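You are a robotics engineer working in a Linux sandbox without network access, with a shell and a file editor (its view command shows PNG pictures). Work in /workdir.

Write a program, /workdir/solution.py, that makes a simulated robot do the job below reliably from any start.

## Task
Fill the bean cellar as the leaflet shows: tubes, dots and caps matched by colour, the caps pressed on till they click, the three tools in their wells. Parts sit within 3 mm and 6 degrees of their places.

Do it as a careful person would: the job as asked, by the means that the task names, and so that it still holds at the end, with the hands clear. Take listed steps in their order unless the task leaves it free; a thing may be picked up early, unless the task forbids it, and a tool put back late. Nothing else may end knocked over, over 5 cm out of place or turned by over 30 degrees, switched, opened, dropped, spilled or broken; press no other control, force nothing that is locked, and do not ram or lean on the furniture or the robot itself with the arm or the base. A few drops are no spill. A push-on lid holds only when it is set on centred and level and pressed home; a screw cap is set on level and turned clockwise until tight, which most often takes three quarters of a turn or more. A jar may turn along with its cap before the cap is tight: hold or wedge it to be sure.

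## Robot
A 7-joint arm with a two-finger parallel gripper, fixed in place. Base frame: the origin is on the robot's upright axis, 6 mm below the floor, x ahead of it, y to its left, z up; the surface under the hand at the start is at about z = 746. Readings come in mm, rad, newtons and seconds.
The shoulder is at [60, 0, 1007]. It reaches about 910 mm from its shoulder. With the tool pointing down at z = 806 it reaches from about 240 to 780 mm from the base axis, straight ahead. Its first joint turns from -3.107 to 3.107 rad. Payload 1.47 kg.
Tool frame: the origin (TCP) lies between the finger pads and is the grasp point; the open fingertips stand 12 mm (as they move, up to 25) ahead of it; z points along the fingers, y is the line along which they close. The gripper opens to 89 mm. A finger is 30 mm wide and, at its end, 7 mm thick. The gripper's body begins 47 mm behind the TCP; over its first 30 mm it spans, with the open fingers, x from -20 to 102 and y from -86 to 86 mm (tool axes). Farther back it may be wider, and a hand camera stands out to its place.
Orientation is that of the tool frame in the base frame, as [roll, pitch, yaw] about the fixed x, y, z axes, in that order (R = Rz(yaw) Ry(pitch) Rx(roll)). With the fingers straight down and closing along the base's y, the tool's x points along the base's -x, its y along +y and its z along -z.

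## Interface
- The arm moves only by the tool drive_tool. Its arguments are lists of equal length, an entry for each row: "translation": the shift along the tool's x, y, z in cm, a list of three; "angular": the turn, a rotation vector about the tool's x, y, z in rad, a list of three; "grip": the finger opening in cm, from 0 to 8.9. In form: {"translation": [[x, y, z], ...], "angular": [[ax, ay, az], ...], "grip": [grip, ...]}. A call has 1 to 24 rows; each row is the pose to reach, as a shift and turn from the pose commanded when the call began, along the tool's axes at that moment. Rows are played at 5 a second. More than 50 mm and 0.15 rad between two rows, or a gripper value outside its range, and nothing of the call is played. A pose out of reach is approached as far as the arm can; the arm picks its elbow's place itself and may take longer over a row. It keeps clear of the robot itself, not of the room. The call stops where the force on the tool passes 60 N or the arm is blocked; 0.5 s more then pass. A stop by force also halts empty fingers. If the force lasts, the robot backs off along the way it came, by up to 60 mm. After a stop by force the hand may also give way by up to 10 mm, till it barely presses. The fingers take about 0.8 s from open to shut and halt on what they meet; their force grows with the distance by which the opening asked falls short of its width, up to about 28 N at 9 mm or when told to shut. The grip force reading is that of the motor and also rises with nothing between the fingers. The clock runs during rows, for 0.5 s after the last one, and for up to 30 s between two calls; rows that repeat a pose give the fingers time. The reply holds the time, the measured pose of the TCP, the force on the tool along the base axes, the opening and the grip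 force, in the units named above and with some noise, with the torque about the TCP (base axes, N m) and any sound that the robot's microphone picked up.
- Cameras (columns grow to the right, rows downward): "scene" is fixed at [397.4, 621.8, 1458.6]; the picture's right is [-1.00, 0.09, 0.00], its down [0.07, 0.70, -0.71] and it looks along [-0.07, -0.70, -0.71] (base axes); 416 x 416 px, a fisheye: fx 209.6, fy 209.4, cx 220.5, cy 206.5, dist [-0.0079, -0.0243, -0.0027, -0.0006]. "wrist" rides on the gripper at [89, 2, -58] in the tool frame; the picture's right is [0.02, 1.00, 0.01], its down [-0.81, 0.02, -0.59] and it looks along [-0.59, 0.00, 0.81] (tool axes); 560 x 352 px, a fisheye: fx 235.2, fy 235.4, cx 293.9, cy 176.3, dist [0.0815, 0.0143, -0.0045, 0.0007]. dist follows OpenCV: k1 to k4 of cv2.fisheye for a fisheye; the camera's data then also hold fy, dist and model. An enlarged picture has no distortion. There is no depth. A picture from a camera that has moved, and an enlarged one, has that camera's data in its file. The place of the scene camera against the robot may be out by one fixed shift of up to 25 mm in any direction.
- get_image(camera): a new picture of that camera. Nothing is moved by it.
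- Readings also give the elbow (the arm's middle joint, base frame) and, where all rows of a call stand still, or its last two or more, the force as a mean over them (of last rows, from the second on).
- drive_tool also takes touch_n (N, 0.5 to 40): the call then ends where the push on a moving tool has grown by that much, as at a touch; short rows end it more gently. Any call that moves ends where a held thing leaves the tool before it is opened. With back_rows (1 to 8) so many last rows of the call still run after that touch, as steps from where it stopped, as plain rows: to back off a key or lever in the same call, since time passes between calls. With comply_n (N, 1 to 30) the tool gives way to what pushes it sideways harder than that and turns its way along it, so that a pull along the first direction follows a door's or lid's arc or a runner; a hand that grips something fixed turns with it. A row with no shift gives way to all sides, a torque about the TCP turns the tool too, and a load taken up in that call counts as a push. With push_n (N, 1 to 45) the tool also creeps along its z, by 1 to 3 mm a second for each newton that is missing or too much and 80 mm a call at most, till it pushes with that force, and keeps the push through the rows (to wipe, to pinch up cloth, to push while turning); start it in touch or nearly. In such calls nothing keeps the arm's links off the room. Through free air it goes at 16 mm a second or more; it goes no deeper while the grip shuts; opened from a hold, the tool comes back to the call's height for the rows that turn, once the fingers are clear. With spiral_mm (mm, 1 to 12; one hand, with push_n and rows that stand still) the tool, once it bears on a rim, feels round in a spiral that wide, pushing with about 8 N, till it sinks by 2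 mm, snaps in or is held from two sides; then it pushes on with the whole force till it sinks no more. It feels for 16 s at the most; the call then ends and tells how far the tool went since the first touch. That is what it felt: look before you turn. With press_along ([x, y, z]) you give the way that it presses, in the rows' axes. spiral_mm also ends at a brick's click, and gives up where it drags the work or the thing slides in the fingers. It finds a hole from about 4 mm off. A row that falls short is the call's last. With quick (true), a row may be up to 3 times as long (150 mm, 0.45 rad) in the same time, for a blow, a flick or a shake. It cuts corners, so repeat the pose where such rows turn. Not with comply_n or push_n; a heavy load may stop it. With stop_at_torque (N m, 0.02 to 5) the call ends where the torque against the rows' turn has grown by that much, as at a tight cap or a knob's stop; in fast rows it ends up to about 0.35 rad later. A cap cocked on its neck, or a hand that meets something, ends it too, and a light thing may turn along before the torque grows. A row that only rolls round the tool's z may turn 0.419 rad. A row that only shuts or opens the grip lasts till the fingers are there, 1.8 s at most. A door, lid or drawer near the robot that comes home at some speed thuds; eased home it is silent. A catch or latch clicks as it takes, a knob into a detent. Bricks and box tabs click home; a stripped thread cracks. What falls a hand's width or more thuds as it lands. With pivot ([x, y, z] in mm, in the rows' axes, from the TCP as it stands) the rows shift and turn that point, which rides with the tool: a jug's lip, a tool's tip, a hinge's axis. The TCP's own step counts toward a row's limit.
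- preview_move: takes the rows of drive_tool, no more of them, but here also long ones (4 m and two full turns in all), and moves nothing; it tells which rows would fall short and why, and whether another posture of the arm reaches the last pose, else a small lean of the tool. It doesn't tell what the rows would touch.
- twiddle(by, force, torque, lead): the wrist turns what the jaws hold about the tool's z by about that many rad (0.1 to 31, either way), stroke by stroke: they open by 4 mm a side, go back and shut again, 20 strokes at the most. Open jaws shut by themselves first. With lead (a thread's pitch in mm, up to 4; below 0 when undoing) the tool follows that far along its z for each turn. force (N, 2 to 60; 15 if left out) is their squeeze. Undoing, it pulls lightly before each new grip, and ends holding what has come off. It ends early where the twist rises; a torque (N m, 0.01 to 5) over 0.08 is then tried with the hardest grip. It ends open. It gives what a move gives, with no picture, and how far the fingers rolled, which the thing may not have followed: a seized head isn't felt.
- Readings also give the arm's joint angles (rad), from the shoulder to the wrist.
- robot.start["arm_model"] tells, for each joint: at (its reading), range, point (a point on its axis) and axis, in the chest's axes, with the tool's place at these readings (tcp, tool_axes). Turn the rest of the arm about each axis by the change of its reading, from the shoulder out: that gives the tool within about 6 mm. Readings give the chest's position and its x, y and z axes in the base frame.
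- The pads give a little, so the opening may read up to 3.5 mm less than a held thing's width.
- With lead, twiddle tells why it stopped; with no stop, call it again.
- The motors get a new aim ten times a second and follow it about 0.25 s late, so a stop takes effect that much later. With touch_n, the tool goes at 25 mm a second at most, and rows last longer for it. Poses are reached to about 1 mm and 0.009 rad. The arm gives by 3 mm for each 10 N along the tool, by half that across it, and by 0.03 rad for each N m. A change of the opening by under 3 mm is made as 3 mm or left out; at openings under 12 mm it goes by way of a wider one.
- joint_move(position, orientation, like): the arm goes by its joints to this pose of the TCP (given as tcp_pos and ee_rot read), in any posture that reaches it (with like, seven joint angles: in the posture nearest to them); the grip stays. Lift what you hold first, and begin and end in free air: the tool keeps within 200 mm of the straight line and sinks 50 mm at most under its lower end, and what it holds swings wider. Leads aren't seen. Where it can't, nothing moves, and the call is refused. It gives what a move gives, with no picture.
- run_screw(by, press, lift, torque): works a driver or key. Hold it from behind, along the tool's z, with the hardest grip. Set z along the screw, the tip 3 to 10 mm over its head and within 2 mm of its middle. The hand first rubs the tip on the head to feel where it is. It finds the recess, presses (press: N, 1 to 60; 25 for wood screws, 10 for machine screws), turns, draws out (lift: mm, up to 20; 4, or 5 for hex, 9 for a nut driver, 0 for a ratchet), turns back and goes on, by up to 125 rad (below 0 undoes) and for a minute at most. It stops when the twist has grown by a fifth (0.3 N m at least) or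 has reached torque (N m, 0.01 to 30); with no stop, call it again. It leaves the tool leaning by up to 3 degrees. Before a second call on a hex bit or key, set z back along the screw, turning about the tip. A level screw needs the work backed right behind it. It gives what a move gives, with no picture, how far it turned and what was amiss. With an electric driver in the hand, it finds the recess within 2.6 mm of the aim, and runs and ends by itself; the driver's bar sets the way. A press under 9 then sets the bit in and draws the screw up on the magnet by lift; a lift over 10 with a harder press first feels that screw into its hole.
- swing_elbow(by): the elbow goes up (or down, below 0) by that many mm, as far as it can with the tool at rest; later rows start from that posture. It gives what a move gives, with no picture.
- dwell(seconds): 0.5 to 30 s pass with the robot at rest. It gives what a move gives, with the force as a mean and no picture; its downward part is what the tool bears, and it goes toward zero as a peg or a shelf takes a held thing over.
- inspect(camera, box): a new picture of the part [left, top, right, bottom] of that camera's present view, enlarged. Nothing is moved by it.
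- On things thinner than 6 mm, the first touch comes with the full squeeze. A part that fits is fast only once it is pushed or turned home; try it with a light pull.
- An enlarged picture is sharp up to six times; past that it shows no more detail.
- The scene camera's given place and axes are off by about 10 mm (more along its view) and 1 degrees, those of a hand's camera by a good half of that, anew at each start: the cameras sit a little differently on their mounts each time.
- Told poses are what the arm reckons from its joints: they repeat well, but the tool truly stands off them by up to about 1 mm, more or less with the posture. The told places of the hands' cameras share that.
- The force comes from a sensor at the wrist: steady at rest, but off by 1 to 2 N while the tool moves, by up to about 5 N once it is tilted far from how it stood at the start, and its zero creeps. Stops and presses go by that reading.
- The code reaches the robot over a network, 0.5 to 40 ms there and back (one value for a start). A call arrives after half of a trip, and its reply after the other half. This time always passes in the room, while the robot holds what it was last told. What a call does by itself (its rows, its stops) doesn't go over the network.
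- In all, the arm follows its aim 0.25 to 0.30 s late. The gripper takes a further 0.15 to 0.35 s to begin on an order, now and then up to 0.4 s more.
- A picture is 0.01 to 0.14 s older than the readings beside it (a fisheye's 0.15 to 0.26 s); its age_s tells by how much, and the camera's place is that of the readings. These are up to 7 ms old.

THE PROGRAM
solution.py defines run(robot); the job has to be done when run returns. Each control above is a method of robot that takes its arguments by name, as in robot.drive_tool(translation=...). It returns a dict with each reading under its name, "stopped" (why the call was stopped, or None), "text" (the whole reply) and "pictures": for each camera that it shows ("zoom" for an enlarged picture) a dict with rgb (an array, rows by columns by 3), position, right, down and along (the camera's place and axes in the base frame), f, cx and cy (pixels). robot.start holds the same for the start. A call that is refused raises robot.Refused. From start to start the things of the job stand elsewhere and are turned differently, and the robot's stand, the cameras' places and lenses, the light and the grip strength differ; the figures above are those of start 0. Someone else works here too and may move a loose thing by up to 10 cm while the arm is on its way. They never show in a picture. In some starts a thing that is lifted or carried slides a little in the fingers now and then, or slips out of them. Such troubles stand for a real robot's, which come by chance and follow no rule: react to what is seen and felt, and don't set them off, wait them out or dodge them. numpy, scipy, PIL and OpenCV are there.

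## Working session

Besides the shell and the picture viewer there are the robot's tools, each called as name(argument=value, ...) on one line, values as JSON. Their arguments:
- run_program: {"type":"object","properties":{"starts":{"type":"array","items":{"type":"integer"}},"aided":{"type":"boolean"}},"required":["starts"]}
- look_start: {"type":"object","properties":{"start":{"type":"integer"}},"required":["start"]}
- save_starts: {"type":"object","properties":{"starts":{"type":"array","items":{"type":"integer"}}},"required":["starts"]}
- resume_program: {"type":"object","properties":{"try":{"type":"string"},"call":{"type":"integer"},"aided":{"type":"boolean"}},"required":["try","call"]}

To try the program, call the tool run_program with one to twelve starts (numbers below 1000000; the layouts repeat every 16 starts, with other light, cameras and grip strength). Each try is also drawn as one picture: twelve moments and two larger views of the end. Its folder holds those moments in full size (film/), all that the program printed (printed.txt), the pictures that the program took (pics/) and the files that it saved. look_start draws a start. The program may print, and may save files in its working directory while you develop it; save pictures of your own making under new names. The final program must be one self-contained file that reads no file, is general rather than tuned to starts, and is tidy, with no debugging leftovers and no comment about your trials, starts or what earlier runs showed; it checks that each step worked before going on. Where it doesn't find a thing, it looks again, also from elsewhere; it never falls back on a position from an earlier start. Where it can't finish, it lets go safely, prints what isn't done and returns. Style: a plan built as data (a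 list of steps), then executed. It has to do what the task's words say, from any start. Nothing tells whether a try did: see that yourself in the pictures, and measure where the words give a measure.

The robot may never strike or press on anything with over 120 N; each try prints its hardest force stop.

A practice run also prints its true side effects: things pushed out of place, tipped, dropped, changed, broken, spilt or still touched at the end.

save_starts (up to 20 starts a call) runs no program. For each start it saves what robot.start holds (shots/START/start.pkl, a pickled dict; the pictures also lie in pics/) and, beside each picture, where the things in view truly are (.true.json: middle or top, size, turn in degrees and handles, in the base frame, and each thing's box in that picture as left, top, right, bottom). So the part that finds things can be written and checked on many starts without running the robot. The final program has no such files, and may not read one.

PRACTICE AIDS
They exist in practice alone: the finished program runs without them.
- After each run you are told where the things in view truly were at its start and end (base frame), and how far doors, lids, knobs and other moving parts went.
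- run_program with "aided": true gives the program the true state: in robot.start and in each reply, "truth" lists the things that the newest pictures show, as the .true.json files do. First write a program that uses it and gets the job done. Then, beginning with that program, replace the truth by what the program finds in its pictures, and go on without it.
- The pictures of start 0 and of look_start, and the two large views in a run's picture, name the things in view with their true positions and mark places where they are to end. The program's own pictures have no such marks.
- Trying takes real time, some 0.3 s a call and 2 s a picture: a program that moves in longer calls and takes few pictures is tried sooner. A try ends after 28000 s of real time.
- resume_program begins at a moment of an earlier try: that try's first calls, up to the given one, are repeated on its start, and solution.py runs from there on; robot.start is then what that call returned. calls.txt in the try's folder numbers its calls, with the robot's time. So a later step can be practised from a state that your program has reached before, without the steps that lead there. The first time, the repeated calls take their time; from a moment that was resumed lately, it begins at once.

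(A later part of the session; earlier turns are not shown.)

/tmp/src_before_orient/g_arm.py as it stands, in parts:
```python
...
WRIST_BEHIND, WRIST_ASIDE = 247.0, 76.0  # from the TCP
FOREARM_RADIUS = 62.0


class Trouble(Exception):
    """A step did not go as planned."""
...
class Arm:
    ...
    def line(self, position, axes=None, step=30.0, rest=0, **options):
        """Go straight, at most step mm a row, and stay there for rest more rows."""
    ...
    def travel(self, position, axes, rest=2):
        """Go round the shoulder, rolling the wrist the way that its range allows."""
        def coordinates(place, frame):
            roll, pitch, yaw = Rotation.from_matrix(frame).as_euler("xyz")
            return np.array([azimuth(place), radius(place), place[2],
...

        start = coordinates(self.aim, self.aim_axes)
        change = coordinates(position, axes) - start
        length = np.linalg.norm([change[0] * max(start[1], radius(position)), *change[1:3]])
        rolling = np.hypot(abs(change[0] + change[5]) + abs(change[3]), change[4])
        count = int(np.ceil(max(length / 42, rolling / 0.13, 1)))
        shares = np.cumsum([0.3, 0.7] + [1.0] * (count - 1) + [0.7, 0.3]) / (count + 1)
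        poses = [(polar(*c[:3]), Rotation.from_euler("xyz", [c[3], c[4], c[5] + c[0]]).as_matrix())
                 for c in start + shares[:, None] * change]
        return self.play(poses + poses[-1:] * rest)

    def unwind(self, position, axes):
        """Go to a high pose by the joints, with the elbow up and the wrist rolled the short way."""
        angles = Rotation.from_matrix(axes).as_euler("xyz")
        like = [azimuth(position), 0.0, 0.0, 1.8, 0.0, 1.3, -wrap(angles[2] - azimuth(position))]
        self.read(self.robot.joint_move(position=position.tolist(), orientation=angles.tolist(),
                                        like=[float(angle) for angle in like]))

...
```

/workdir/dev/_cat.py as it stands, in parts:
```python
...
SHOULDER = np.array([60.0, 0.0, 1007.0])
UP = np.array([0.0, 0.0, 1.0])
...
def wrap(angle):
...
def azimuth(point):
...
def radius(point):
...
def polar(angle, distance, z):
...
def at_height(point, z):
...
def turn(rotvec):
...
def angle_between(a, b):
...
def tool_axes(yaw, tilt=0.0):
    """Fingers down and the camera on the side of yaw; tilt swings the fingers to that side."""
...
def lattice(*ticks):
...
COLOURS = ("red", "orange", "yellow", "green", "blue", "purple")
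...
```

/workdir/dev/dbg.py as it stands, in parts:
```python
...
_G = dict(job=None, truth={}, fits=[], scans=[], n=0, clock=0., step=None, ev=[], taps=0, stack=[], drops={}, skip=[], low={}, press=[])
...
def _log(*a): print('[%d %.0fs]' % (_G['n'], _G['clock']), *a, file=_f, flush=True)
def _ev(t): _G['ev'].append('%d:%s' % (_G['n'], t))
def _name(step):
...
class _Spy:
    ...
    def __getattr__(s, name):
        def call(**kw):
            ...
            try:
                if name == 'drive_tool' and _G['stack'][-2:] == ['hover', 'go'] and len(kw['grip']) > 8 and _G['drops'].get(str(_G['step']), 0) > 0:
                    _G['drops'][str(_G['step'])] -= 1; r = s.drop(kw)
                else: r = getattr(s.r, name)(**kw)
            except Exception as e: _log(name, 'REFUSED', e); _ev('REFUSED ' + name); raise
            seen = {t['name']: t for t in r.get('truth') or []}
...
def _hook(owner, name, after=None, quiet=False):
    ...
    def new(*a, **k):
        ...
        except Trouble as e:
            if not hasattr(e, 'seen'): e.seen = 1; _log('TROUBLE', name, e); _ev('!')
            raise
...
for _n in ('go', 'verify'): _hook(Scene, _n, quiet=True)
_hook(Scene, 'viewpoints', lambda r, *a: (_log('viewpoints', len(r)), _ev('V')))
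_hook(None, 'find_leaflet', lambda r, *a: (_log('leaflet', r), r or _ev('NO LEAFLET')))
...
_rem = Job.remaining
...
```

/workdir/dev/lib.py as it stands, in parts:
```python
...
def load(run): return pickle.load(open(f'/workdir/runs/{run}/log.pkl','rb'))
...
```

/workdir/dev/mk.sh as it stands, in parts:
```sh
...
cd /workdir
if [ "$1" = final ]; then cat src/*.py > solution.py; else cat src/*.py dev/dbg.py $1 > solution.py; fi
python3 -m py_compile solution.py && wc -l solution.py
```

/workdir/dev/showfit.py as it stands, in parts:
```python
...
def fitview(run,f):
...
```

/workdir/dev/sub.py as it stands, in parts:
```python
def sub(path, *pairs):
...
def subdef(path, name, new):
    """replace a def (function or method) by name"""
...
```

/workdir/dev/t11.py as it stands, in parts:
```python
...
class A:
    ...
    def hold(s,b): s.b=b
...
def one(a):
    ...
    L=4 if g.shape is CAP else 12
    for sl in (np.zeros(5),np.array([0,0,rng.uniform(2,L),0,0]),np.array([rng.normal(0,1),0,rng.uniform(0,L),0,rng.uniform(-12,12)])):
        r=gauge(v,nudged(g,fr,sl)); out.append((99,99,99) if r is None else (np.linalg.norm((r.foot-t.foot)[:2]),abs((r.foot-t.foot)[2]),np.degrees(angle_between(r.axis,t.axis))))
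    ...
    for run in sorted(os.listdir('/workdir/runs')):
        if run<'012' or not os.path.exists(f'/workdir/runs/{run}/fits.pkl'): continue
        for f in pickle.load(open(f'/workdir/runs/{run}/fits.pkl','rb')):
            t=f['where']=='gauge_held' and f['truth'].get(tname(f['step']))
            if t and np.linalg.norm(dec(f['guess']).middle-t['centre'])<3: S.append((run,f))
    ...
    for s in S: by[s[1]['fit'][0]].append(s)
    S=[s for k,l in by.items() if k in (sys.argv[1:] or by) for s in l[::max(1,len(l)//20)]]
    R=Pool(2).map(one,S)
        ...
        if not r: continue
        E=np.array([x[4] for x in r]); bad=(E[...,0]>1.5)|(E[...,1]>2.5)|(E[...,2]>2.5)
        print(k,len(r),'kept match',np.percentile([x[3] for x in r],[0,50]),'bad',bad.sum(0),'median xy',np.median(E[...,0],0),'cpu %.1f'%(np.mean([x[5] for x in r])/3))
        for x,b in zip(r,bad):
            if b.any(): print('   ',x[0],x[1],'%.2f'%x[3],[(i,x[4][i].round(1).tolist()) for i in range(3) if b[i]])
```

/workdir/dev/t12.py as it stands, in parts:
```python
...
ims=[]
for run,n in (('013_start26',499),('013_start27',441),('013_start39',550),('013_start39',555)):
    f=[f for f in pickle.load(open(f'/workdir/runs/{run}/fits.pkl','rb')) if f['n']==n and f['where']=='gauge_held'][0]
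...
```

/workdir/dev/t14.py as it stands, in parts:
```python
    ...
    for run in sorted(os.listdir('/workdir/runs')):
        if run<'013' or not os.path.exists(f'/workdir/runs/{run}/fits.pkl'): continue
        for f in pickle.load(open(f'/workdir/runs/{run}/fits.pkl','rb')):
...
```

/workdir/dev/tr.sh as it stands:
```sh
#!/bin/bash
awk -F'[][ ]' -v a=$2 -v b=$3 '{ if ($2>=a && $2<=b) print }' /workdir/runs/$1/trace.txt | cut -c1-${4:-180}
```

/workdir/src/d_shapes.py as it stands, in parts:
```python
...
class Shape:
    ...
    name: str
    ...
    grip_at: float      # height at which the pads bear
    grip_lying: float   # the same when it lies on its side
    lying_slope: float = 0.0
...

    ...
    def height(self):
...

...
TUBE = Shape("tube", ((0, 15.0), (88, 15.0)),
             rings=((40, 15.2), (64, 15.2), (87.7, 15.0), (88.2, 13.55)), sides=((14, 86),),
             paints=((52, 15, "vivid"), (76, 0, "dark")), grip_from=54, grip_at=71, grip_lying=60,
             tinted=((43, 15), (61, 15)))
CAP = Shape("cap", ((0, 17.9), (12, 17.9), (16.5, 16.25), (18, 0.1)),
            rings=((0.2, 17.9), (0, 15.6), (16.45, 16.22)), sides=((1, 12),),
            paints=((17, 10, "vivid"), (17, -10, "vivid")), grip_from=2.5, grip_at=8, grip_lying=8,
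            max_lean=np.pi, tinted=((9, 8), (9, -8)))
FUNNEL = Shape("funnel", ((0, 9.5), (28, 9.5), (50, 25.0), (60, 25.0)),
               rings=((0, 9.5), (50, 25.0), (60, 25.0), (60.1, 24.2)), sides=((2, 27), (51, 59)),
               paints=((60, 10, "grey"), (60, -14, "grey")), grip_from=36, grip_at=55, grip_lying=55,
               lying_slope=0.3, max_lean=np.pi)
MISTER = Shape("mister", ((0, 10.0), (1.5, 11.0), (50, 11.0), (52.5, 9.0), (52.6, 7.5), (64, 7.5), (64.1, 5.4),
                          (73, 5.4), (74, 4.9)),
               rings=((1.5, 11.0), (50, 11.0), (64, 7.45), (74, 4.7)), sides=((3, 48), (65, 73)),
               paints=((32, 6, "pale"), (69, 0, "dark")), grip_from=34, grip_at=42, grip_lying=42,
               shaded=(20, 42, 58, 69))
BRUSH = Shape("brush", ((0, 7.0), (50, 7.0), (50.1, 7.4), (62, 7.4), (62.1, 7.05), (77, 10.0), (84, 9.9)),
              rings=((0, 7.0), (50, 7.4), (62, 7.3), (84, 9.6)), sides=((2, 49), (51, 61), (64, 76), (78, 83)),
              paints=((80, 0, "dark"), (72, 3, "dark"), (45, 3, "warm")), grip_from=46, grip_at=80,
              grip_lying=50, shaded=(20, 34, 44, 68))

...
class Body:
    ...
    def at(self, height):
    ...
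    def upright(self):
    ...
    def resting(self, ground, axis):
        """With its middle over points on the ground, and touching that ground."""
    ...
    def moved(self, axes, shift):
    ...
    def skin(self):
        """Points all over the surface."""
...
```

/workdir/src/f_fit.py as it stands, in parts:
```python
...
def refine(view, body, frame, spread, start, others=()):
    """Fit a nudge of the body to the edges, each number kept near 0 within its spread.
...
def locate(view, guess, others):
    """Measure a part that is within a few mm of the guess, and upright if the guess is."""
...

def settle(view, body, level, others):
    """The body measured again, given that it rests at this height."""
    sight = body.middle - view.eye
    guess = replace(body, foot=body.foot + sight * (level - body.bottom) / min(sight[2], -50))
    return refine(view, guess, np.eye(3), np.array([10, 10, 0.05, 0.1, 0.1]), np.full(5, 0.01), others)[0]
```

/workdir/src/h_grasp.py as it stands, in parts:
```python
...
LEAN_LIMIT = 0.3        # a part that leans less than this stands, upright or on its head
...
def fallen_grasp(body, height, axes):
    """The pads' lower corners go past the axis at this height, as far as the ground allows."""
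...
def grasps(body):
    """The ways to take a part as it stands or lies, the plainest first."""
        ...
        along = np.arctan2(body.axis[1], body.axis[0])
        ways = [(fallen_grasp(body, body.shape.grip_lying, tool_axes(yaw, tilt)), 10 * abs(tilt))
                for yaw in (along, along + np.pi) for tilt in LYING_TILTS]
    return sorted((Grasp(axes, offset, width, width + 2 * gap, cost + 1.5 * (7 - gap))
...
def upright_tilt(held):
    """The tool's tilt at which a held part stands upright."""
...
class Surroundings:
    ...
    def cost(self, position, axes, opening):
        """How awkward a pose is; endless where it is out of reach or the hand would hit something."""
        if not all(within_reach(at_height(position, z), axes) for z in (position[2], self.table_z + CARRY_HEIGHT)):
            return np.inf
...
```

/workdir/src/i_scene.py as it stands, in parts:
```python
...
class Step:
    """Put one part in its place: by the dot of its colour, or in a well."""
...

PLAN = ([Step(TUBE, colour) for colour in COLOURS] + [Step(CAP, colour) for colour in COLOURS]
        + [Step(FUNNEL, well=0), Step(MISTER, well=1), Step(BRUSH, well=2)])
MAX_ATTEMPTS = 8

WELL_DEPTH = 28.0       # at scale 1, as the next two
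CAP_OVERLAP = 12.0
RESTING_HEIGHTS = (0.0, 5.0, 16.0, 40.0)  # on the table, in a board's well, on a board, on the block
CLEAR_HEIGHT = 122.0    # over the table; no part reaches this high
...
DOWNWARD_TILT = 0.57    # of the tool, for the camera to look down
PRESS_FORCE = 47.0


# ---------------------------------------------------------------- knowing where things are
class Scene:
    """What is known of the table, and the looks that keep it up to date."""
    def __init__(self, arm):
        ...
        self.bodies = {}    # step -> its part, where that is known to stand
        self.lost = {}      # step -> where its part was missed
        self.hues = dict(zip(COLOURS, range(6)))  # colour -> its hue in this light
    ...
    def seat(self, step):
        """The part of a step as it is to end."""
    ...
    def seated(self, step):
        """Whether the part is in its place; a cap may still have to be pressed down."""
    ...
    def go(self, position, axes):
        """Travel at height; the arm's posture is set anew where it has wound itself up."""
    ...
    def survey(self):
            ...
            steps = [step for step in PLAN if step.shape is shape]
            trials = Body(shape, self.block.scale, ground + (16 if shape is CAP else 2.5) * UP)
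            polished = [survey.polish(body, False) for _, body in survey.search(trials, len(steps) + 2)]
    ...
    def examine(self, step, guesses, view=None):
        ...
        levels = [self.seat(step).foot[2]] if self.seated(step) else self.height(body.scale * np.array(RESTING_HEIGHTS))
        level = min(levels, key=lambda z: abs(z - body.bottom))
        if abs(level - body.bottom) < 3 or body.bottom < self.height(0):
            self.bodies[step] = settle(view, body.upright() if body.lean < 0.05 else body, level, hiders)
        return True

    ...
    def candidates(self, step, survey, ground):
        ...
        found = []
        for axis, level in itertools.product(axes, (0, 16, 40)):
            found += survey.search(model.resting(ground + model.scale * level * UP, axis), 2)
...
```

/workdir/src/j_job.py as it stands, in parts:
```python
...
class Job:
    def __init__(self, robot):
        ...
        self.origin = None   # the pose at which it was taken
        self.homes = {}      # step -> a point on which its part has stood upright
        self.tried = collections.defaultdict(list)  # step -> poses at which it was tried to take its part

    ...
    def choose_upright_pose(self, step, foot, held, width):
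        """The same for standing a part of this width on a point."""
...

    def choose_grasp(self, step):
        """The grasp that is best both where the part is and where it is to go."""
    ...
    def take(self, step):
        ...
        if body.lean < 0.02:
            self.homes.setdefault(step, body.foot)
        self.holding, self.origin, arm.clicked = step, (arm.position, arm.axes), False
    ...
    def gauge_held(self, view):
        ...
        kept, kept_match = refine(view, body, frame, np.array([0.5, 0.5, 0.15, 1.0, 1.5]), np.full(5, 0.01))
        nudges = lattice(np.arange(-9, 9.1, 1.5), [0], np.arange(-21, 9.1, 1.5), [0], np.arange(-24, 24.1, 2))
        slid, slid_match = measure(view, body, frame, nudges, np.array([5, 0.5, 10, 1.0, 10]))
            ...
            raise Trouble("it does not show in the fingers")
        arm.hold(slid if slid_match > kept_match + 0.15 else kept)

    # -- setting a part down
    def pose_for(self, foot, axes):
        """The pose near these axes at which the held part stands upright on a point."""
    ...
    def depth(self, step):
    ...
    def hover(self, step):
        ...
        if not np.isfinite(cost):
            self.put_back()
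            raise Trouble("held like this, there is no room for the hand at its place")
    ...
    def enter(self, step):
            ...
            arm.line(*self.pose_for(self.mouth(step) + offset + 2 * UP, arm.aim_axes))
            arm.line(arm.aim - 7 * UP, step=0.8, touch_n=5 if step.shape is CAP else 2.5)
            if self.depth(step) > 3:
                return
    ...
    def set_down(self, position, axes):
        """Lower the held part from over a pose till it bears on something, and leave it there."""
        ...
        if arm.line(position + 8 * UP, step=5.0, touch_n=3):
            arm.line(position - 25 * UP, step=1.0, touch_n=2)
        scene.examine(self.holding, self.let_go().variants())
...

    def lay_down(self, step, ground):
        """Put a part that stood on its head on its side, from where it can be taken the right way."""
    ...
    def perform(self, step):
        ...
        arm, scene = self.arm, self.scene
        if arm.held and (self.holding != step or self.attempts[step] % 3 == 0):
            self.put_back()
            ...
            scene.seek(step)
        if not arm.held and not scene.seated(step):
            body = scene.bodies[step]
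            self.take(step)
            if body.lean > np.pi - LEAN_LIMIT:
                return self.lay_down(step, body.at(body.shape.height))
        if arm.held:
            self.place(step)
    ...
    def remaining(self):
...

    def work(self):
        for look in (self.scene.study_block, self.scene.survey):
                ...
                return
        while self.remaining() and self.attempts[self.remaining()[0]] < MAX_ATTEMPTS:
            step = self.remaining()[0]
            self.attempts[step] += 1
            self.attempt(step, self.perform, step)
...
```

View /tmp/m.png

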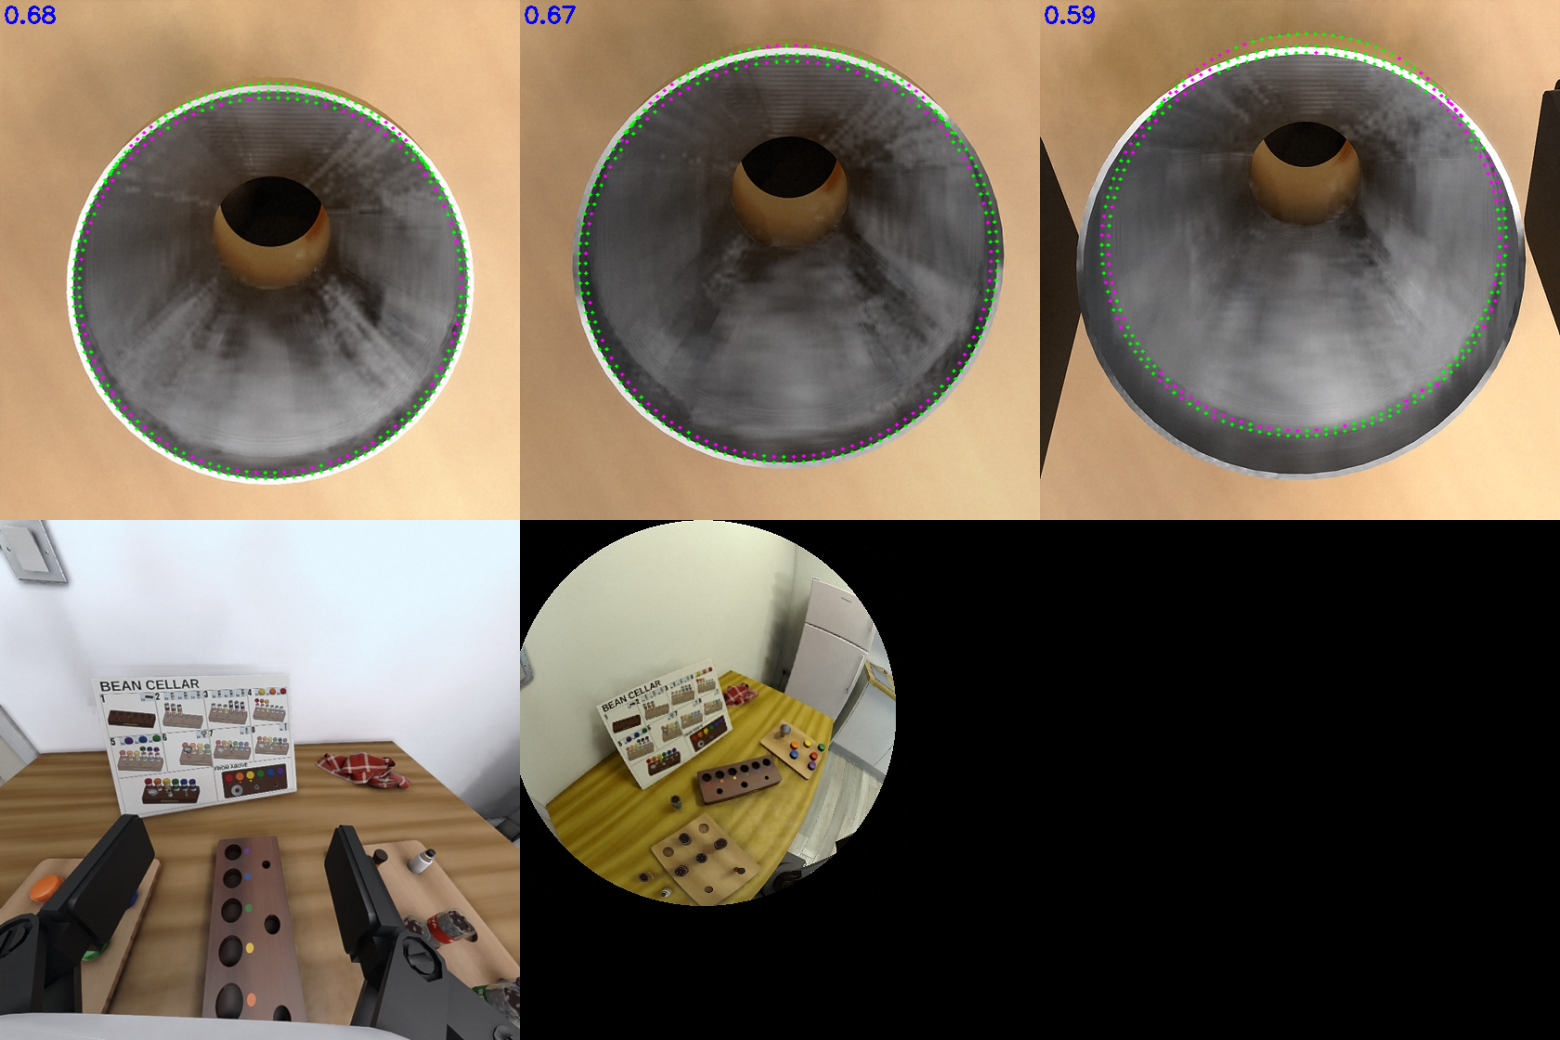

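```bash
cd /workdir && dev/tr.sh 014_start17 478 552 215 | grep -v "^\S* \S*    d [0-9] \[.*0\] w [0-9.]* T\|depth\|block\|confirm" | head -60
```

```text
[478 766s]    d 5 [685.8 268.  970.5] F [1 0 1] w 18.0 T[685 268 940]/0
[479 769s]    d 14 [562.8 405.2 969.8] F [1 0 0] w 6.8 stopped in row 12: the held thing left the tool T[660 504 765]/97
[479 769s] TROUBLE go it slipped out of the fingers
[479 769s] PERFORM brush
[479 769s] SEEK brush
[480 769s] MOVED grinder brush [660.0, 504.0, 765.0] [649.0, 513.0, 749.0] 88 tcp was [562.8 405.2 969.8]
[481 773s]    d 15 [610.4 285.4 970.3] F [1 0 1] w 6.8 T[649 513 749]/88
[483 776s]    d 9 [457.2 319.7 969.9] F [1 0 1] w 6.8 T[649 513 749]/88
[485 776s]    d 1 [457.3 319.7 970.1] F [1 0 1] w 6.8 T[649 513 749]/88
[486 779s]    d 9 [455.5 477.3 970.7] F [1 0 2] w 6.8 T[649 513 749]/88
[487 779s] best [('0.43', [649, 511, 748], 82), ('0.34', [541, 197, 757], 94), ('0.30', [549, 200, 750], 110)] next 0.28
[487 779s] CONFIRM brush
[487 779s] viewpoints 3
[488 786s]    d 9 [551.3 429.5 970.5] F [1 0 1] w 6.8 T[649 513 749]/88
[489 787s]    d 5 [551.6 429.5 907.4] F [1 0 1] w 6.8 T[649 513 749]/88
[491 790s]    d 3 [551.5 429.4 970.2] F [1 0 1] w 6.8 T[649 513 749]/88
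[492 792s]    d 12 [638.7 384.8 970.1] F [1 1 1] w 6.8 T[649 513 749]/88
[493 794s]    d 5 [639.3 385.5 907.6] F [1 1 1] w 6.8 T[649 513 749]/88
[494 794s] grasp [180. -34.  79.] az 43 open 29 room 15.2
[495 797s]    d 3 [639.9 385.1 970.7] F [1 1 1] w 6.8 T[649 513 749]/88
[496 798s]    d 3 [ 639.5  385.3 1055.6] F [1 1 1] w 28.8 T[649 513 749]/88
[497 801s]    j 0 [ 424.5  311.5 1055.2] F [1 1 1] w 28.8 T[649 513 749]/88
[498 804s]    d 13 [647.6 501.4 970.1] F [1 1 1] w 28.8 T[649 513 749]/88
[499 806s]    d 5 [646.6 500.6 890.8] F [0 1 1] w 28.8 T[649 513 749]/88
[500 806s] measure reach_for brush 0.77 d [-0.6 -5.   0.3] ax [-0.1 -0.2] mid [649.3 511.2 744.6] /87 T[649 513 749]/88
[501 811s]    d 20 t5 [646.8 501.2 802.5] F [1 1 1] w 28.8 T[649 513 749]/88
[502 811s] measure reach_for brush 0.79 d [-0.9 -4.3  1.3] ax [-0.4 -1.4] mid [649.3 510.9 745.9] /88 T[649 513 749]/88
[503 814s]    d 8 t5 [647.2 501.4 772.6] F [1 0 1] w 28.8 T[649 513 749]/88
[504 814s] measure reach_for brush 0.65 d [-0.2 -2.1  1. ] ax [0.3 1. ] mid [649.4 511.1 746.1] /87 T[649 513 749]/88
[505 816s]    d 2 [647.2 501.4 772.6] F [1 1 1] w 14.8 T[648 513 749]/88
[506 817s]    d 3 [647.2 501.5 792.7] F [1 1 1] w 14.8 T[649 513 769]/88
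[507 819s]    d 6 [647.3 500.6 970. ] F [1 1 1] w 14.8 T[649 512 946]/88
[508 821s]    d 24 [626.8 467.4 969.5] F [1 1 0] w 14.8 out of reach, approached as far as the arm can: row 8 (row 8: the arm is stretched; short by 2.0 mm and 0.052  T[626 467 944]/63
[509 822s]    d 3 [626.1 466.1 973. ] F [1 1 0] w 14.8 out of reach, approached as far as the arm can: row 1 (row 1: the arm is stretched; short by 25.0 mm and 0.0 r T[626 466 947]/63
[510 822s] joint_move REFUSED it found no way there; nothing moved
[510 822s] PERFORM brush
[510 822s] SET_DOWN
[511 825s]    d 12 [647.5 502.1 970.4] F [1 1 1] w 14.8 T[649 513 947]/88
[512 830s]    d 24 t3 [647.  502.1 851. ] F [0 1 1] w 14.4 T[649 513 828]/88
[513 834s]    d 14 t3 [647.3 502.  780.6] F [1 1 1] w 14.4 T[649 513 757]/88
[514 837s]    d 24 t2 [647.7 501.6 772.1] F [1 1 1] w 14.4 stopped in row 12: TOUCH T[649 513 749]/88
[515 838s]    d 2 [647.7 501.6 772.1] F [1 1 1] w 24.4 T[650 512 749]/88
[516 841s]    d 11 [647.6 500.9 900.6] F [1 1 0] w 24.4 T[650 512 749]/88
[517 841s] measure set_down brush 0.74 d [ 0.6 -1.2  0.3] ax [ 0.  -0.7] mid [650.6 512.  747.9] /88 T[650 512 749]/88
[517 841s] measure set_down brush 0.19 d [-0.7 -2.9 -1.2] ax [ 0.3 -4.9] mid [648.8 511.5 748.4] /88 T[650 512 749]/88
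[517 841s] grasp [180. -46.  79.] az 43 open 29 room -1.1
[519 844s]    d 1 [647.5 500.9 970.5] F [1 1 1] w 28.4 T[650 512 749]/88
[520 846s]    d 7 [647.9 497.3 970.5] F [1 1 1] w 28.4 T[650 512 749]/88
[521 848s]    d 5 [647.9 496.6 889.3] F [1 1 1] w 28.4 T[650 512 749]/88
[522 848s] measure reach_for brush 0.81 d [-0.2 -2.3  0.3] ax [0.2 1.3] mid [650.9 511.7 745.5] /87 T[650 512 749]/88
[523 853s]    d 21 t5 [647.8 496.8 799.6] F [1 1 1] w 28.4 T[650 512 749]/88
[524 853s] measure reach_for brush 0.81 d [-0.3 -3.9  0.6] ax [-0.  -0.5] mid [651.2 511.4 746. ] /87 T[650 512 749]/88
[525 856s]    d 8 t5 [647.7 497.3 770.6] F [1 1 1] w 28.4 T[650 512 749]/88
[526 856s] measure reach_for brush 0.66 d [-0.5 -2.8  0.7] ax [-0.1 -0.2] mid [651.1 511.3 746.5] /87 T[650 512 749]/88
[527 858s]    d 2 [647.7 497.3 770.7] F [1 1 1] w 14.8 T[650 513 749]/88
[528 860s]    d 3 [648.2 497.6 790.3] F [1 1 1] w 14.8 T[650 513 768]/88
[529 862s]    d 6 [648.5 497.2 970.1] F [1 1 1] w 14.8 T[651 512 948]/88
[530 865s]    d 24 [602.5 438.6 970.1] F [1 0 0] w 14.8 out of reach, approached as far as the arm can: row 16 (row 16: the arm is stretched; short by 3.0 mm and 0.12 T[598 440 944]/45
[531 866s]    d 3 [601.1 438.6 974.2] F [1 0 0] w 14.8 out of reach, approached as far as the arm can: row 1 (row 1: the arm is stretched; short by 24.0 mm and 0.0 r T[596 440 948]/45
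[532 866s] joint_move REFUSED it found no way there; nothing moved
```

```bash
cd /workdir && python3 - <<'E'
import sys; sys.path.insert(0,'dev')
from sub import *
sub('src/d_shapes.py',('((0, 7.0), (50, 7.0), (50.1, 7.4)','((0, 6.95), (50, 6.95), (50.1, 7.4)'),('rings=((0, 7.0), (50, 7.4)','rings=((0, 6.95), (50, 7.4)'))
subdef('src/f_fit.py','settle','''
def settle(view, body, level, others):
    """Measure the body again, given that it rests at this height."""
    body = body.upright() if body.lean < 0.05 else body
    sight = body.middle - view.eye
    guess = replace(body, foot=body.foot + sight * (level - body.bottom) / min(sight[2], -50))
    return refine(view, guess, np.eye(3), np.array([10, 10, 0.05, 0.1, 0.1]), np.full(5, 0.01), others)
''')
sub('src/i_scene.py',('''        level = min(levels, key=lambda z: abs(z - body.bottom))
        if abs(level - body.bottom) < 3 or body.bottom < self.height(0):
            self.bodies[step] = settle(view, body.upright() if body.lean < 0.05 else body, level, hiders)
''','''        fits = [settle(view, body, level, hiders) for level in levels if abs(level - body.bottom) < 9]
        self.bodies[step], _ = max(fits + [(body, match - 0.1)], key=lambda fit: fit[1])
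'''))
sub('src/j_job.py',('''        arm.hold(slid if slid_match > kept_match + 0.15 else kept)
''','''        slide, swivel = np.linalg.norm(slid.middle - kept.middle), angle_between(slid.axis, kept.axis)
        doubt = min(0.004 * slide + 2 * max(swivel - 0.015, 0), 0.15) if slide > 1.2 else 0.1
        arm.hold(slid if slid_match > kept_match + doubt else kept)
'''))
sub('dev/t11.py',("np.array([0,0,rng.uniform(2,L),0,0]),","np.array([0,0,rng.uniform(2,L),0,0]),np.array([0,0,-rng.uniform(1.5,3),0,0]),np.array([rng.uniform(1.5,3)*rng.choice([-1,1]),0,0,0,0]),"),("range(3) if","range(5) if"),("E[...,0]>1.5","E[...,0]>1.2"),("run<'012'","run<'013'"),("len(l)//20","len(l)//14"))
E
cat > dev/t15.py <<'E'
# tube model variants on lying / standing views
from t11 import *
import dataclasses
V={'old':TUBE,'sides3':dataclasses.replace(TUBE,sides=((3,86),)),'foot':dataclasses.replace(TUBE,sides=((3,86),),rings=((0.2,14.6),)+TUBE.rings),'foot15':dataclasses.replace(TUBE,sides=((3,86),),rings=((0,15),)+TUBE.rings),'foot14':dataclasses.replace(TUBE,sides=((3,86),),rings=((0,14),)+TUBE.rings)}
for run,ns in (('014_start28',(41,44,58,62)),('014_start29',(47,53,279)),('013_start39',(124,148))):
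  for f in pickle.load(open(f'/workdir/runs/{run}/fits.pkl','rb')):
    if f['n'] in ns and f['fit'][0]=='tube':
        v=fitview(run,f); b=dec(f['guess' if run<'014' else 'fit']); O=[dec(o) for o in f['others']]
        print(run,f['n'],f['where'],*['%s %.2f'%(k,locate(v,replace(b,shape=s),O)[1]) for k,s in V.items()])
E
export OMP_NUM_THREADS=1 OPENBLAS_NUM_THREADS=1; cd dev; python3 t15.py; python3 t11.py
```

```text
014_start28 41 reach_for old 0.87 sides3 0.87 foot 0.83 foot15 0.79 foot14 0.87
014_start28 44 reach_for old 0.84 sides3 0.84 foot 0.77 foot15 0.76 foot14 0.84
014_start28 58 confirm old 0.85 sides3 0.86 foot 0.82 foot15 0.78 foot14 0.81
014_start28 58 confirm old 0.54 sides3 0.51 foot 0.46 foot15 0.46 foot14 0.49
014_start28 62 confirm old 0.76 sides3 0.75 foot 0.76 foot15 0.72 foot14 0.75
014_start28 62 confirm old 0.74 sides3 0.70 foot 0.60 foot15 0.58 foot14 0.59
014_start29 47 gauge_held old 0.76 sides3 0.75 foot 0.76 foot15 0.75 foot14 0.75
014_start29 53 gauge_held old 0.84 sides3 0.85 foot 0.83 foot15 0.81 foot14 0.85
014_start29 279 verify old 0.69 sides3 0.69 foot 0.69 foot15 0.69 foot14 0.69
013_start39 124 gauge_held old 0.64 sides3 0.66 foot 0.68 foot15 0.68 foot14 0.66
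013_start39 148 gauge_held old 0.56 sides3 0.56 foot 0.55 foot15 0.54 foot14 0.56multiprocessing.pool.RemoteTraceback: 
"""
Traceback (most recent call last):
  File "/workdir/dev/t11.py", line 16, in one
    run,f=a; v=fitview(run,f); g=dec(f['guess']); p,ax,w=v.picture['hand']
               ~~~~~~~^^^^^^^
  File "/workdir/dev/showfit.py", line 13, in fitview
    fn=picfile(run,f['n'])
  File "/workdir/dev/showfit.py", line 11, in picfile
    return fs[ns.index(n)]
              ~~~~~~~~^^^
ValueError: 537 is not in list
"""

The above exception was the direct cause of the following exception:

Traceback (most recent call last):
  File "/workdir/dev/t11.py", line 35, in <module>
    R=Pool(2).map(one,S)
ValueError: 537 is not in list
```

```bash
cd /workdir && python3 - <<'E'
import sys; sys.path.insert(0,'dev')
from sub import *
sub('src/d_shapes.py',('rings=((40, 15.2), (64, 15.2), (87.7, 15.0), (88.2, 13.55)), sides=((14, 86),),','rings=((0, 14.0), (40, 15.2), (64, 15.2), (87.7, 15.0), (88.2, 13.55)), sides=((3, 86),),'))
sub('dev/dbg.py',("_ev('REFUSED ' + name); raise","_ev('REFUSED ' + name); _G['n'] -= 1; raise"))
sub('dev/t11.py',("t=f['where']=='gauge_held' and","t=f['where']=='gauge_held' and not (run=='014_start17' and f['n']>509) and"))
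E
export OMP_NUM_THREADS=1 OPENBLAS_NUM_THREADS=1; cd dev; python3 t11.py
```

```text
tube 15 kept match [0.65 0.71] bad [0 1 0 2 0] median xy [0.   0.04 0.05 0.07 0.04] cpu 1.7
    013_start52 48 0.71 [(3, [0.3, 4.3, 2.0])]
    014_start18 47 0.70 [(1, [5.8, 7.8, 11.2]), (3, [1.7, 0.1, 2.3])]
cap 15 kept match [0.59 0.81] bad [0 2 2 0 2] median xy [0.   0.36 0.36 0.38 0.37] cpu 1.1
    013_start29 192 0.59 [(1, [0.3, 2.4, 22.1])]
    014_start18 195 0.87 [(2, [1.4, 1.1, 0.7])]
    014_start29 194 0.80 [(1, [1.4, 3.7, 1.9]), (2, [0.9, 2.3, 18.1]), (4, [1.0, 2.1, 16.1])]
    014_start30 197 0.79 [(4, [13.4, 13.0, 38.1])]
funnel 16 kept match [0.68 0.77] bad [0 0 0 0 0] median xy [0.   0.09 0.08 0.13 0.09] cpu 1.5
mister 16 kept match [0.64 0.72] bad [0 0 0 0 0] median xy [0.   0.08 0.09 0.13 0.07] cpu 1.0
brush 17 kept match [0.54 0.62] bad [1 3 3 3 3] median xy [0.   0.24 0.23 0.15 0.16] cpu 1.3
    013_start39 550 0.54 [(1, [0.5, 3.0, 0.4]), (2, [0.5, 2.8, 0.2]), (3, [3.8, 0.0, 0.7]), (4, [7.0, 11.4, 4.0])]
    014_start30 470 0.62 [(1, [4.1, 6.6, 2.5]), (2, [3.1, 0.1, 3.0]), (3, [3.1, 0.1, 3.0]), (4, [3.6, 0.1, 3.2])]
    014_start30 486 0.59 [(0, [1.3, 2.0, 0.1]), (1, [1.3, 1.9, 0.6]), (2, [1.3, 2.0, 0.1]), (3, [1.3, 2.0, 0.1]), (4, [1.3, 2.1, 0.1])]
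```

```bash
cd /workdir && python3 - <<'E'
import sys; sys.path.insert(0,'dev')
from sub import *
sub('src/d_shapes.py',
('grip_lying: float   # the same when it lies on its side','grip_lying: tuple   # such heights for when it lies on its side, the best first'),
('''grip_from=54, grip_at=71, grip_lying=60,
             tinted=''','''grip_from=54, grip_at=71,
             grip_lying=(60, 71, 82, 48, 32, 18, 6), tinted='''),
('grip_lying=8,','grip_lying=(8,),'),('grip_lying=55,','grip_lying=(55, 12),'),
('''grip_at=42, grip_lying=42,
               shaded''','''grip_at=42,
               grip_lying=(42, 30, 18, 6), shaded'''),('grip_lying=50,','grip_lying=(50, 80, 36, 20, 6),'))
sub('src/h_grasp.py',('''        ways = [(fallen_grasp(body, body.shape.grip_lying, tool_axes(yaw, tilt)), 10 * abs(tilt))
                for yaw in''','''        ways = [(fallen_grasp(body, height, tool_axes(yaw, tilt)), 10 * abs(tilt) + 4 * rank)
                for rank, height in enumerate(body.shape.grip_lying)
                for yaw in'''))
sub('src/g_arm.py',('''        """Go round the shoulder, rolling the wrist the way that its range allows."""''','''        """Go round the shoulder, rolling the wrist the way that its range allows and drawing in where needed."""'''),
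('''        length = np.linalg.norm([change[0] * max(start[1], radius(position)), *change[1:3]])
        rolling = np.hypot(abs(change[0] + change[5]) + abs(change[3]), change[4])
        count = int(np.ceil(max(length / 42, rolling / 0.13, 1)))
        shares = np.cumsum([0.3, 0.7] + [1.0] * (count - 1) + [0.7, 0.3]) / (count + 1)
        poses = [(polar(*c[:3]), Rotation.from_euler("xyz", [c[3], c[4], c[5] + c[0]]).as_matrix())
                 for c in start + shares[:, None] * change]
''','''        rolling = np.hypot(abs(change[0] + change[5]) + abs(change[3]), change[4])
        for inward in (0, 40, 80, 130, 180):
            length = np.linalg.norm([change[0] * max(start[1], radius(position)),
                                     abs(change[1]) + np.pi * inward, change[2]])
            count = int(np.ceil(max(length / 42, rolling / 0.13, 1)))
            shares = np.cumsum([0.3, 0.7] + [1.0] * (count - 1) + [0.7, 0.3]) / (count + 1)
            way = start + shares[:, None] * change
            way[:, 1] -= inward * np.sin(np.pi * shares)
            poses = [(polar(*c[:3]), Rotation.from_euler("xyz", [c[3], c[4], c[5] + c[0]]).as_matrix()) for c in way]
            stretches = [stretch(*pose) for pose in poses]
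            if max(stretches) < max(FULL_STRETCH, stretches[0] + 1, stretches[-1] + 1):
                break
'''),
('FOREARM_RADIUS = 62.0\n','FULL_STRETCH = 632.0\nFOREARM_RADIUS = 62.0\n'))
subdef('src/g_arm.py','within_reach','''
def stretch(position, axes):
    """The least distance from the shoulder to the wrist at this pose of the tool."""
    flange = position - WRIST_BEHIND * axes[:, 2] - SHOULDER
    along = flange @ axes[:, 2]
    return np.hypot(along, np.linalg.norm(flange - along * axes[:, 2]) - WRIST_ASIDE)


def within_reach(position, axes):
    roll = wrap(np.arctan2(axes[1, 1], axes[0, 1]) + np.pi / 2 - azimuth(position))
    return 190.0 < stretch(position, axes) < FULL_STRETCH and abs(roll) < 2.65
''')
sub('src/i_scene.py',('''PLAN = ([Step(TUBE, colour) for colour in COLOURS] + [Step(CAP, colour) for colour in COLOURS]
        + [Step(FUNNEL, well=0), Step(MISTER, well=1), Step(BRUSH, well=2)])
''','''# One stage for each picture of the leaflet; within a stage the order is free.
STAGES = [
    [Step(TUBE, "red"), Step(TUBE, "orange"), Step(TUBE, "yellow")],
    [Step(TUBE, "green"), Step(TUBE, "blue"), Step(TUBE, "purple")],
    [Step(CAP, "red"), Step(CAP, "orange"), Step(CAP, "yellow")],
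    [Step(CAP, "green"), Step(CAP, "blue"), Step(CAP, "purple")],
    [Step(FUNNEL, well=0)],
    [Step(MISTER, well=1)],
    [Step(BRUSH, well=2)],
]
PLAN = [step for stage in STAGES for step in stage]
'''),
('''        self.lost = {} ''','''        self.homes = {}     # step -> a point on which its part has stood upright
        self.lost = {} '''))
sub('src/j_job.py',('''        self.homes = {}      # step -> a point on which its part has stood upright
''',''),('self.homes.setdefault','scene.homes.setdefault'),
('np.arange(-21, 9.1, 1.5), [0], np.arange(-24, 24.1, 2))','slides, [0], np.arange(-24, 24.1, 2))'),
('''        nudges = lattice(np.arange(-9,''','''        slides = np.arange(6, body.shape.grip_from - body.shape.height + 6, -1.5)
        nudges = lattice(np.arange(-9,'''),
('arm.line(arm.aim - 7 * UP, step=0.8','arm.line(arm.aim - 10 * UP, step=0.8'),
('if self.depth(step) > 3:','if self.depth(step) > 5.5:'),
('''        if not arm.held and not scene.seated(step):
            body = scene.bodies[step]
            self.take(step)
            if body.lean > np.pi - LEAN_LIMIT:
                return self.lay_down(step, body.at(body.shape.height))
''','''        if not arm.held and not scene.seated(step):
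            self.take(step)
'''),
('self.attempts[step] % 3 == 0','self.attempts[step] % 2 == 1'),
('''        while self.remaining() and self.attempts[self.remaining()[0]] < MAX_ATTEMPTS:
            step = self.remaining()[0]
''','''        while step := self.next_step():
'''),
('''    def work(self):''','''    def next_step(self):
        """A step of the first open stage; one that has failed twice waits till the others have had their turn."""
        for stage in STAGES:
            steps = [step for step in stage if step in self.remaining()]
            if steps:
                step = min(steps, key=lambda step: self.attempts[step] // 2)
                return step if self.attempts[step] < MAX_ATTEMPTS else None
        return None

    def work(self):'''))
subdef('src/j_job.py','choose_grasp','''
    def placing_cost(self, step, held, width):
        """How awkward it is to get a part held like this to its place, if need be by way of a new grasp."""
        cost, _ = self.choose_upright_pose(step, self.scene.seat(step).foot, held, width)
        if np.isinf(cost) and step in self.scene.homes:
            cost = DETOUR + self.choose_upright_pose(step, self.scene.homes[step], held, width)[0]
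        return min(cost, 2 * DETOUR)

    def choose_grasp(self, step):
        """The grasp that is best both where the part is and where it is to go."""
        body, surroundings = self.scene.bodies[step], self.scene.surroundings(step)
        placing, best, best_cost = {}, None, np.inf if self.attempts[step] > 2 else DETOUR / 2
        for grasp in grasps(body):
            if grasp.cost >= best_cost:
                break
            held, position = grasp.held(body), body.foot + grasp.offset
            repeats = sum(np.linalg.norm(place - position) < 15 and axes[:, 0] @ grasp.axes[:, 0] > 0.8
                          for place, axes in self.tried[step])
            cost = grasp.cost + 25 * repeats + surroundings.cost(position, grasp.axes, grasp.opening)
            hold = tuple(np.rint(held.foot))
            if cost < best_cost and hold not in placing:
                placing[hold] = self.placing_cost(step, held, grasp.width)
            if cost < best_cost and cost + placing[hold] < best_cost:
                best, best_cost = grasp, cost + placing[hold]
        if best is None:
            raise Trouble("there is no good way to take it")
        return best
''')
subdef('src/j_job.py','lay_down','')
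subdef('src/j_job.py','put_back','''
    def standing_pose(self):
        """A pose at which the held part stands where it once stood, if there is one."""
        arm, home = self.arm, self.scene.homes.get(self.holding)
        cost, axes = (np.inf, None) if home is None else self.choose_upright_pose(self.holding, home, arm.held, arm.width)
        return self.pose_for(home, axes) if np.isfinite(cost) else None

    def lying_pose(self):
        """A pose at which the held part lies on its side, on the freest spot that a part has left."""
        held, scene = self.arm.held, self.scene
        surroundings, slope = scene.surroundings(), held.shape.lying_slope
        tilt = upright_tilt(held) - np.sign(upright_tilt(held)) * (np.pi / 2 - slope / 2)
        best, best_cost = None, np.inf
        for home, yaw in itertools.product(scene.homes.values(), np.arange(12) * np.pi / 6):
            ground, axes = at_height(home, scene.height(BOARD_HEIGHT)), tool_axes(yaw, tilt)
            position = held.resting(ground, np.array([np.cos(slope), 0, np.sin(slope)])).middle - axes @ held.middle
            gap = cdist(held.moved(axes, position).skin()[:, :2], surroundings.points[:, :2]).min()
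            cost = surroundings.cost(position, axes, self.arm.width + 10)
            cost += 0.1 * abs(radius(position) - 500) - min(gap, 45)
            if gap > 6 and cost < best_cost:
                best, best_cost = (position, axes), cost
        return best

    def put_back(self):
        """Put the held part down so that it can be taken anew; at worst, as it was taken."""
        self.set_down(*(self.standing_pose() or self.lying_pose() or self.origin))
''')
sub('src/j_job.py',('''        cost, axes = (np.inf, None) if home is None else self.choose_upright_pose(self.holding, home, arm.held, arm.width)
''','''        if home is None:
            return None
        cost, axes = self.choose_upright_pose(self.holding, home, arm.held, arm.width)
'''),('position - 25 * UP','position - 30 * UP'))
sub('src/i_scene.py',('''WELL_DEPTH = 28.0       # at scale 1, as the next two
CAP_OVERLAP = 12.0
RESTING_HEIGHTS = (0.0, 5.0, 16.0, 40.0) ''','''WELL_DEPTH = 28.0       # at scale 1, as the next three
CAP_OVERLAP = 12.0
BOARD_HEIGHT = 16.0
RESTING_HEIGHTS = (0.0, 5.0, BOARD_HEIGHT, 40.0) '''),('PRESS_FORCE = 47.0\n','PRESS_FORCE = 47.0\nDETOUR = 100.0          # cost of having to put a part down and take it anew\n'),
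('(16 if shape is CAP else 2.5)','(BOARD_HEIGHT if shape is CAP else 2.5)'),('(0, 16, 40)','(0, BOARD_HEIGHT, 40)'),('MAX_ATTEMPTS = 8','MAX_ATTEMPTS = 10'))
E
cat > dev/drops.py <<'E'


# ======== random injected drops
class _Rand(dict):
    def get(s, k, d=0):
        if k not in s: s[k] = int(_G['rng'].random() < _P['cap' if 'cap' in k else 'tube' if 'tube' in k else 'tool'])
        return s[k]
_P = dict(cap=.35, tube=.35, tool=.6)
_G['drops'] = _Rand()
def _drop(s, kw):
    n = len(kw['grip']); k = int(s.rng.integers(0, n - 2)); g = kw['grip'][0]
    T = (kw['translation'] + kw['translation'][-1:] * 4)[:k + 4]; A = (kw['angular'] + kw['angular'][-1:] * 4)[:k + 4]
    s.r.drive_tool(translation=T, angular=A, grip=[g] * k + [min(8.9, g + 2.5)] * 4); _G['n'] += 1
    _ev('DROP ' + str(_G['step']))
    return s.r.drive_tool(translation=[[0, 0, 0]] * 2, angular=[[0, 0, 0]] * 2, grip=[g] * 2)
_Spy.drop = _drop
_init = _Spy.__init__
def _i(s, r): _init(s, r); s.rng = _G['rng'] = np.random.default_rng()
_Spy.__init__ = _i
_gone = set()
_seek0 = Scene.seek
def _seek(sc, step):
    try: return _seek0(sc, step)
    except Trouble as e:
        if 'not found' in str(e): _gone.add(step); print('GONE', step, _G['last'].get(_name(step), {}).get('centre'))
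        raise
Scene.seek = _seek
def _remaining(j):
    for s in _rem(j):
        if s not in _gone and (j.attempts[s] >= 7 or _G.get('last', {}).get(_name(s), {}).get('centre', [0, 0, 800])[2] < 700) and not j.arm.held:
            _gone.add(s); t = _G['last'].get(_name(s), {}); print('GIVEUP', _G['n'], s, t.get('centre'), t.get('tilt'))
    return [s for s in _rem(j) if s not in _gone and not (s.shape is CAP and s.tube in _gone)]
Job.remaining = _remaining
_att = Job.attempt
def _attempt(j, label, action, *a):
    import io, contextlib
    b = io.StringIO()
    with contextlib.redirect_stdout(b): r = _att(j, label, action, *a)
    for l in b.getvalue().splitlines():
        if 'slipped' not in l: print(_G['n'], l[:60])
    return r
Job.attempt = _attempt
E
sed -i "s/and len(kw\['grip'\]) > 8 and _G\['drops'\]/and len(kw['grip']) > 3 and (len(kw['grip']) > 7 or s.rng.random() < .3) and _G['drops']/" dev/dbg.py
python3 - <<'E'
import sys; sys.path.insert(0,'/workdir/dev')
from sub import *
sub('/workdir/dev/dbg.py',("(_log('viewpoints', len(r)), _ev('V'))","_log('viewpoints', len(r))"),("_log('TROUBLE', name, e); _ev('!')","_log('TROUBLE', name, e)"),("(r < 3)","(r < 5.5)"))
E
dev/mk.sh dev/drops.py; awk 'length>120' src/*.py; cat dev/t8.py | head -40
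```

```text
1860 solution.py
from scanlib import *
for run,V,b,T in first_scans(sys.argv[1] if len(sys.argv)>1 else '0*'):
    st=pickle.load(open('/workdir/shots/0/start.pkl','rb')); j=Job(types.SimpleNamespace(start=st)); sc=j.scene
    t0=time.time(); sc.block=b; sc.holes=dict(zip(COLOURS,HOLES)); sc.go=lambda *a:None; it=itertools.cycle(V); j.arm.snapshot=lambda:next(it)
    import _cat; _cat.SURVEY_STATIONS=[(0,400)]*len(V)
    sc.survey()
    print(run,' '.join('%s%s:%.0f'%(str(s)[:2],s.shape.name[0],np.linalg.norm((B.middle-t)[:2])) for s,B in sc.bodies.items() for t in [[t['centre'] for n,t in T.items() if kind(n) is s.shape and n.startswith(s.colour or '')][0]]),'%.0fs'%(time.time()-t0))
    t0=time.time(); out=[]
    for s in PLAN:
        try:
            g=j.choose_grasp(s); h=g.held(sc.bodies[s]); c,ax=j.choose_upright_pose(s,sc.seat(s).foot,h,g.width)
            out.append('%.0f/%.0f/%.0f@%.0f'%(g.cost,sc.surroundings(s).room(sc.bodies[s].foot+g.offset,g.axes,g.opening),c,np.degrees(wrap(np.arctan2(ax[1,0],ax[0,0])-b.yaw))))
        except Trouble: out.append('X')
        sc.bodies[s]=sc.seat(s)
    print('   ',*out,'%.1fs'%(time.time()-t0),[len(sc.viewpoints(s,sc.seat(s))) for s in PLAN[::5]])
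```

```bash
cd /workdir/dev && export OMP_NUM_THREADS=1; python3 t8.py '014*' 2>&1 | grep "^    "
```

```text
    0/12/0@0 6/120/0@0 0/28/0@0 0/10/0@0 0/58/0@0 0/120/0@0 1/11/1@-30 4/11/2@-15 0/39/4@-30 0/14/4@-30 0/22/4@-30 3/79/0@0 0/100/2@-90 9/20/4@90 3/114/1@-75 2.1s [7, 7, 8]
    0/10/0@-15 0/10/0@-15 0/10/0@-15 0/10/0@-15 0/58/0@-15 0/38/0@-15 0/13/2@-30 1/12/5@-15 0/14/5@-15 0/11/5@-15 0/37/5@-15 0/82/0@-15 0/99/2@-90 0/99/5@-75 0/111/1@-75 2.5s [5, 7, 7]
    0/10/0@120 0/12/2@15 0/33/2@15 3/46/2@15 0/26/2@15 0/38/2@15 0/11/1@165 0/11/5@165 0/14/5@165 0/62/6@165 0/28/6@165 0/82/2@15 0/98/3@-105 0/99/4@90 0/110/3@90 2.7s [6, 8, 8]
    6/12/0@165 3/83/2@150 9/68/0@165 0/13/1@150 0/30/1@150 0/121/1@150 6/9/0@165 3/17/5@-180 6/21/4@-165 0/10/3@150 0/13/3@150 0/82/3@150 15/92/1@105 0/30/5@90 0/113/1@90 2.7s [3, 7, 7]
    0/13/0@75 0/13/1@15 0/11/1@15 0/54/1@15 0/26/1@15 0/120/1@15 0/12/1@165 0/14/5@30 0/10/4@30 0/17/4@30 0/14/4@30 0/24/1@15 3/102/3@105 0/101/4@90 0/113/3@-75 2.5s [7, 8, 7]
    0/15/0@90 1/10/1@15 0/11/1@15 0/28/1@15 0/33/1@15 0/123/1@15 1/14/1@150 0/15/4@150 0/12/4@30 3/18/3@15 0/82/3@30 0/17/1@15 6/102/0@90 0/102/5@90 0/115/0@90 2.3s [7, 7, 7]
    0/12/0@105 0/10/2@15 0/118/1@15 0/29/1@15 0/10/1@15 0/118/1@15 0/8/1@165 0/11/6@165 0/11/6@165 0/14/6@165 0/54/6@30 0/28/1@15 0/99/5@-105 0/24/4@90 0/110/2@90 2.8s [8, 8, 8]
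    0/14/0@90 1/11/1@15 0/11/1@15 0/28/1@15 0/33/1@15 0/123/1@15 1/10/1@150 0/15/4@150 0/12/4@30 3/17/3@15 0/82/3@30 0/16/1@15 6/102/0@90 0/102/5@90 0/115/0@90 2.0s [7, 8, 7]
```

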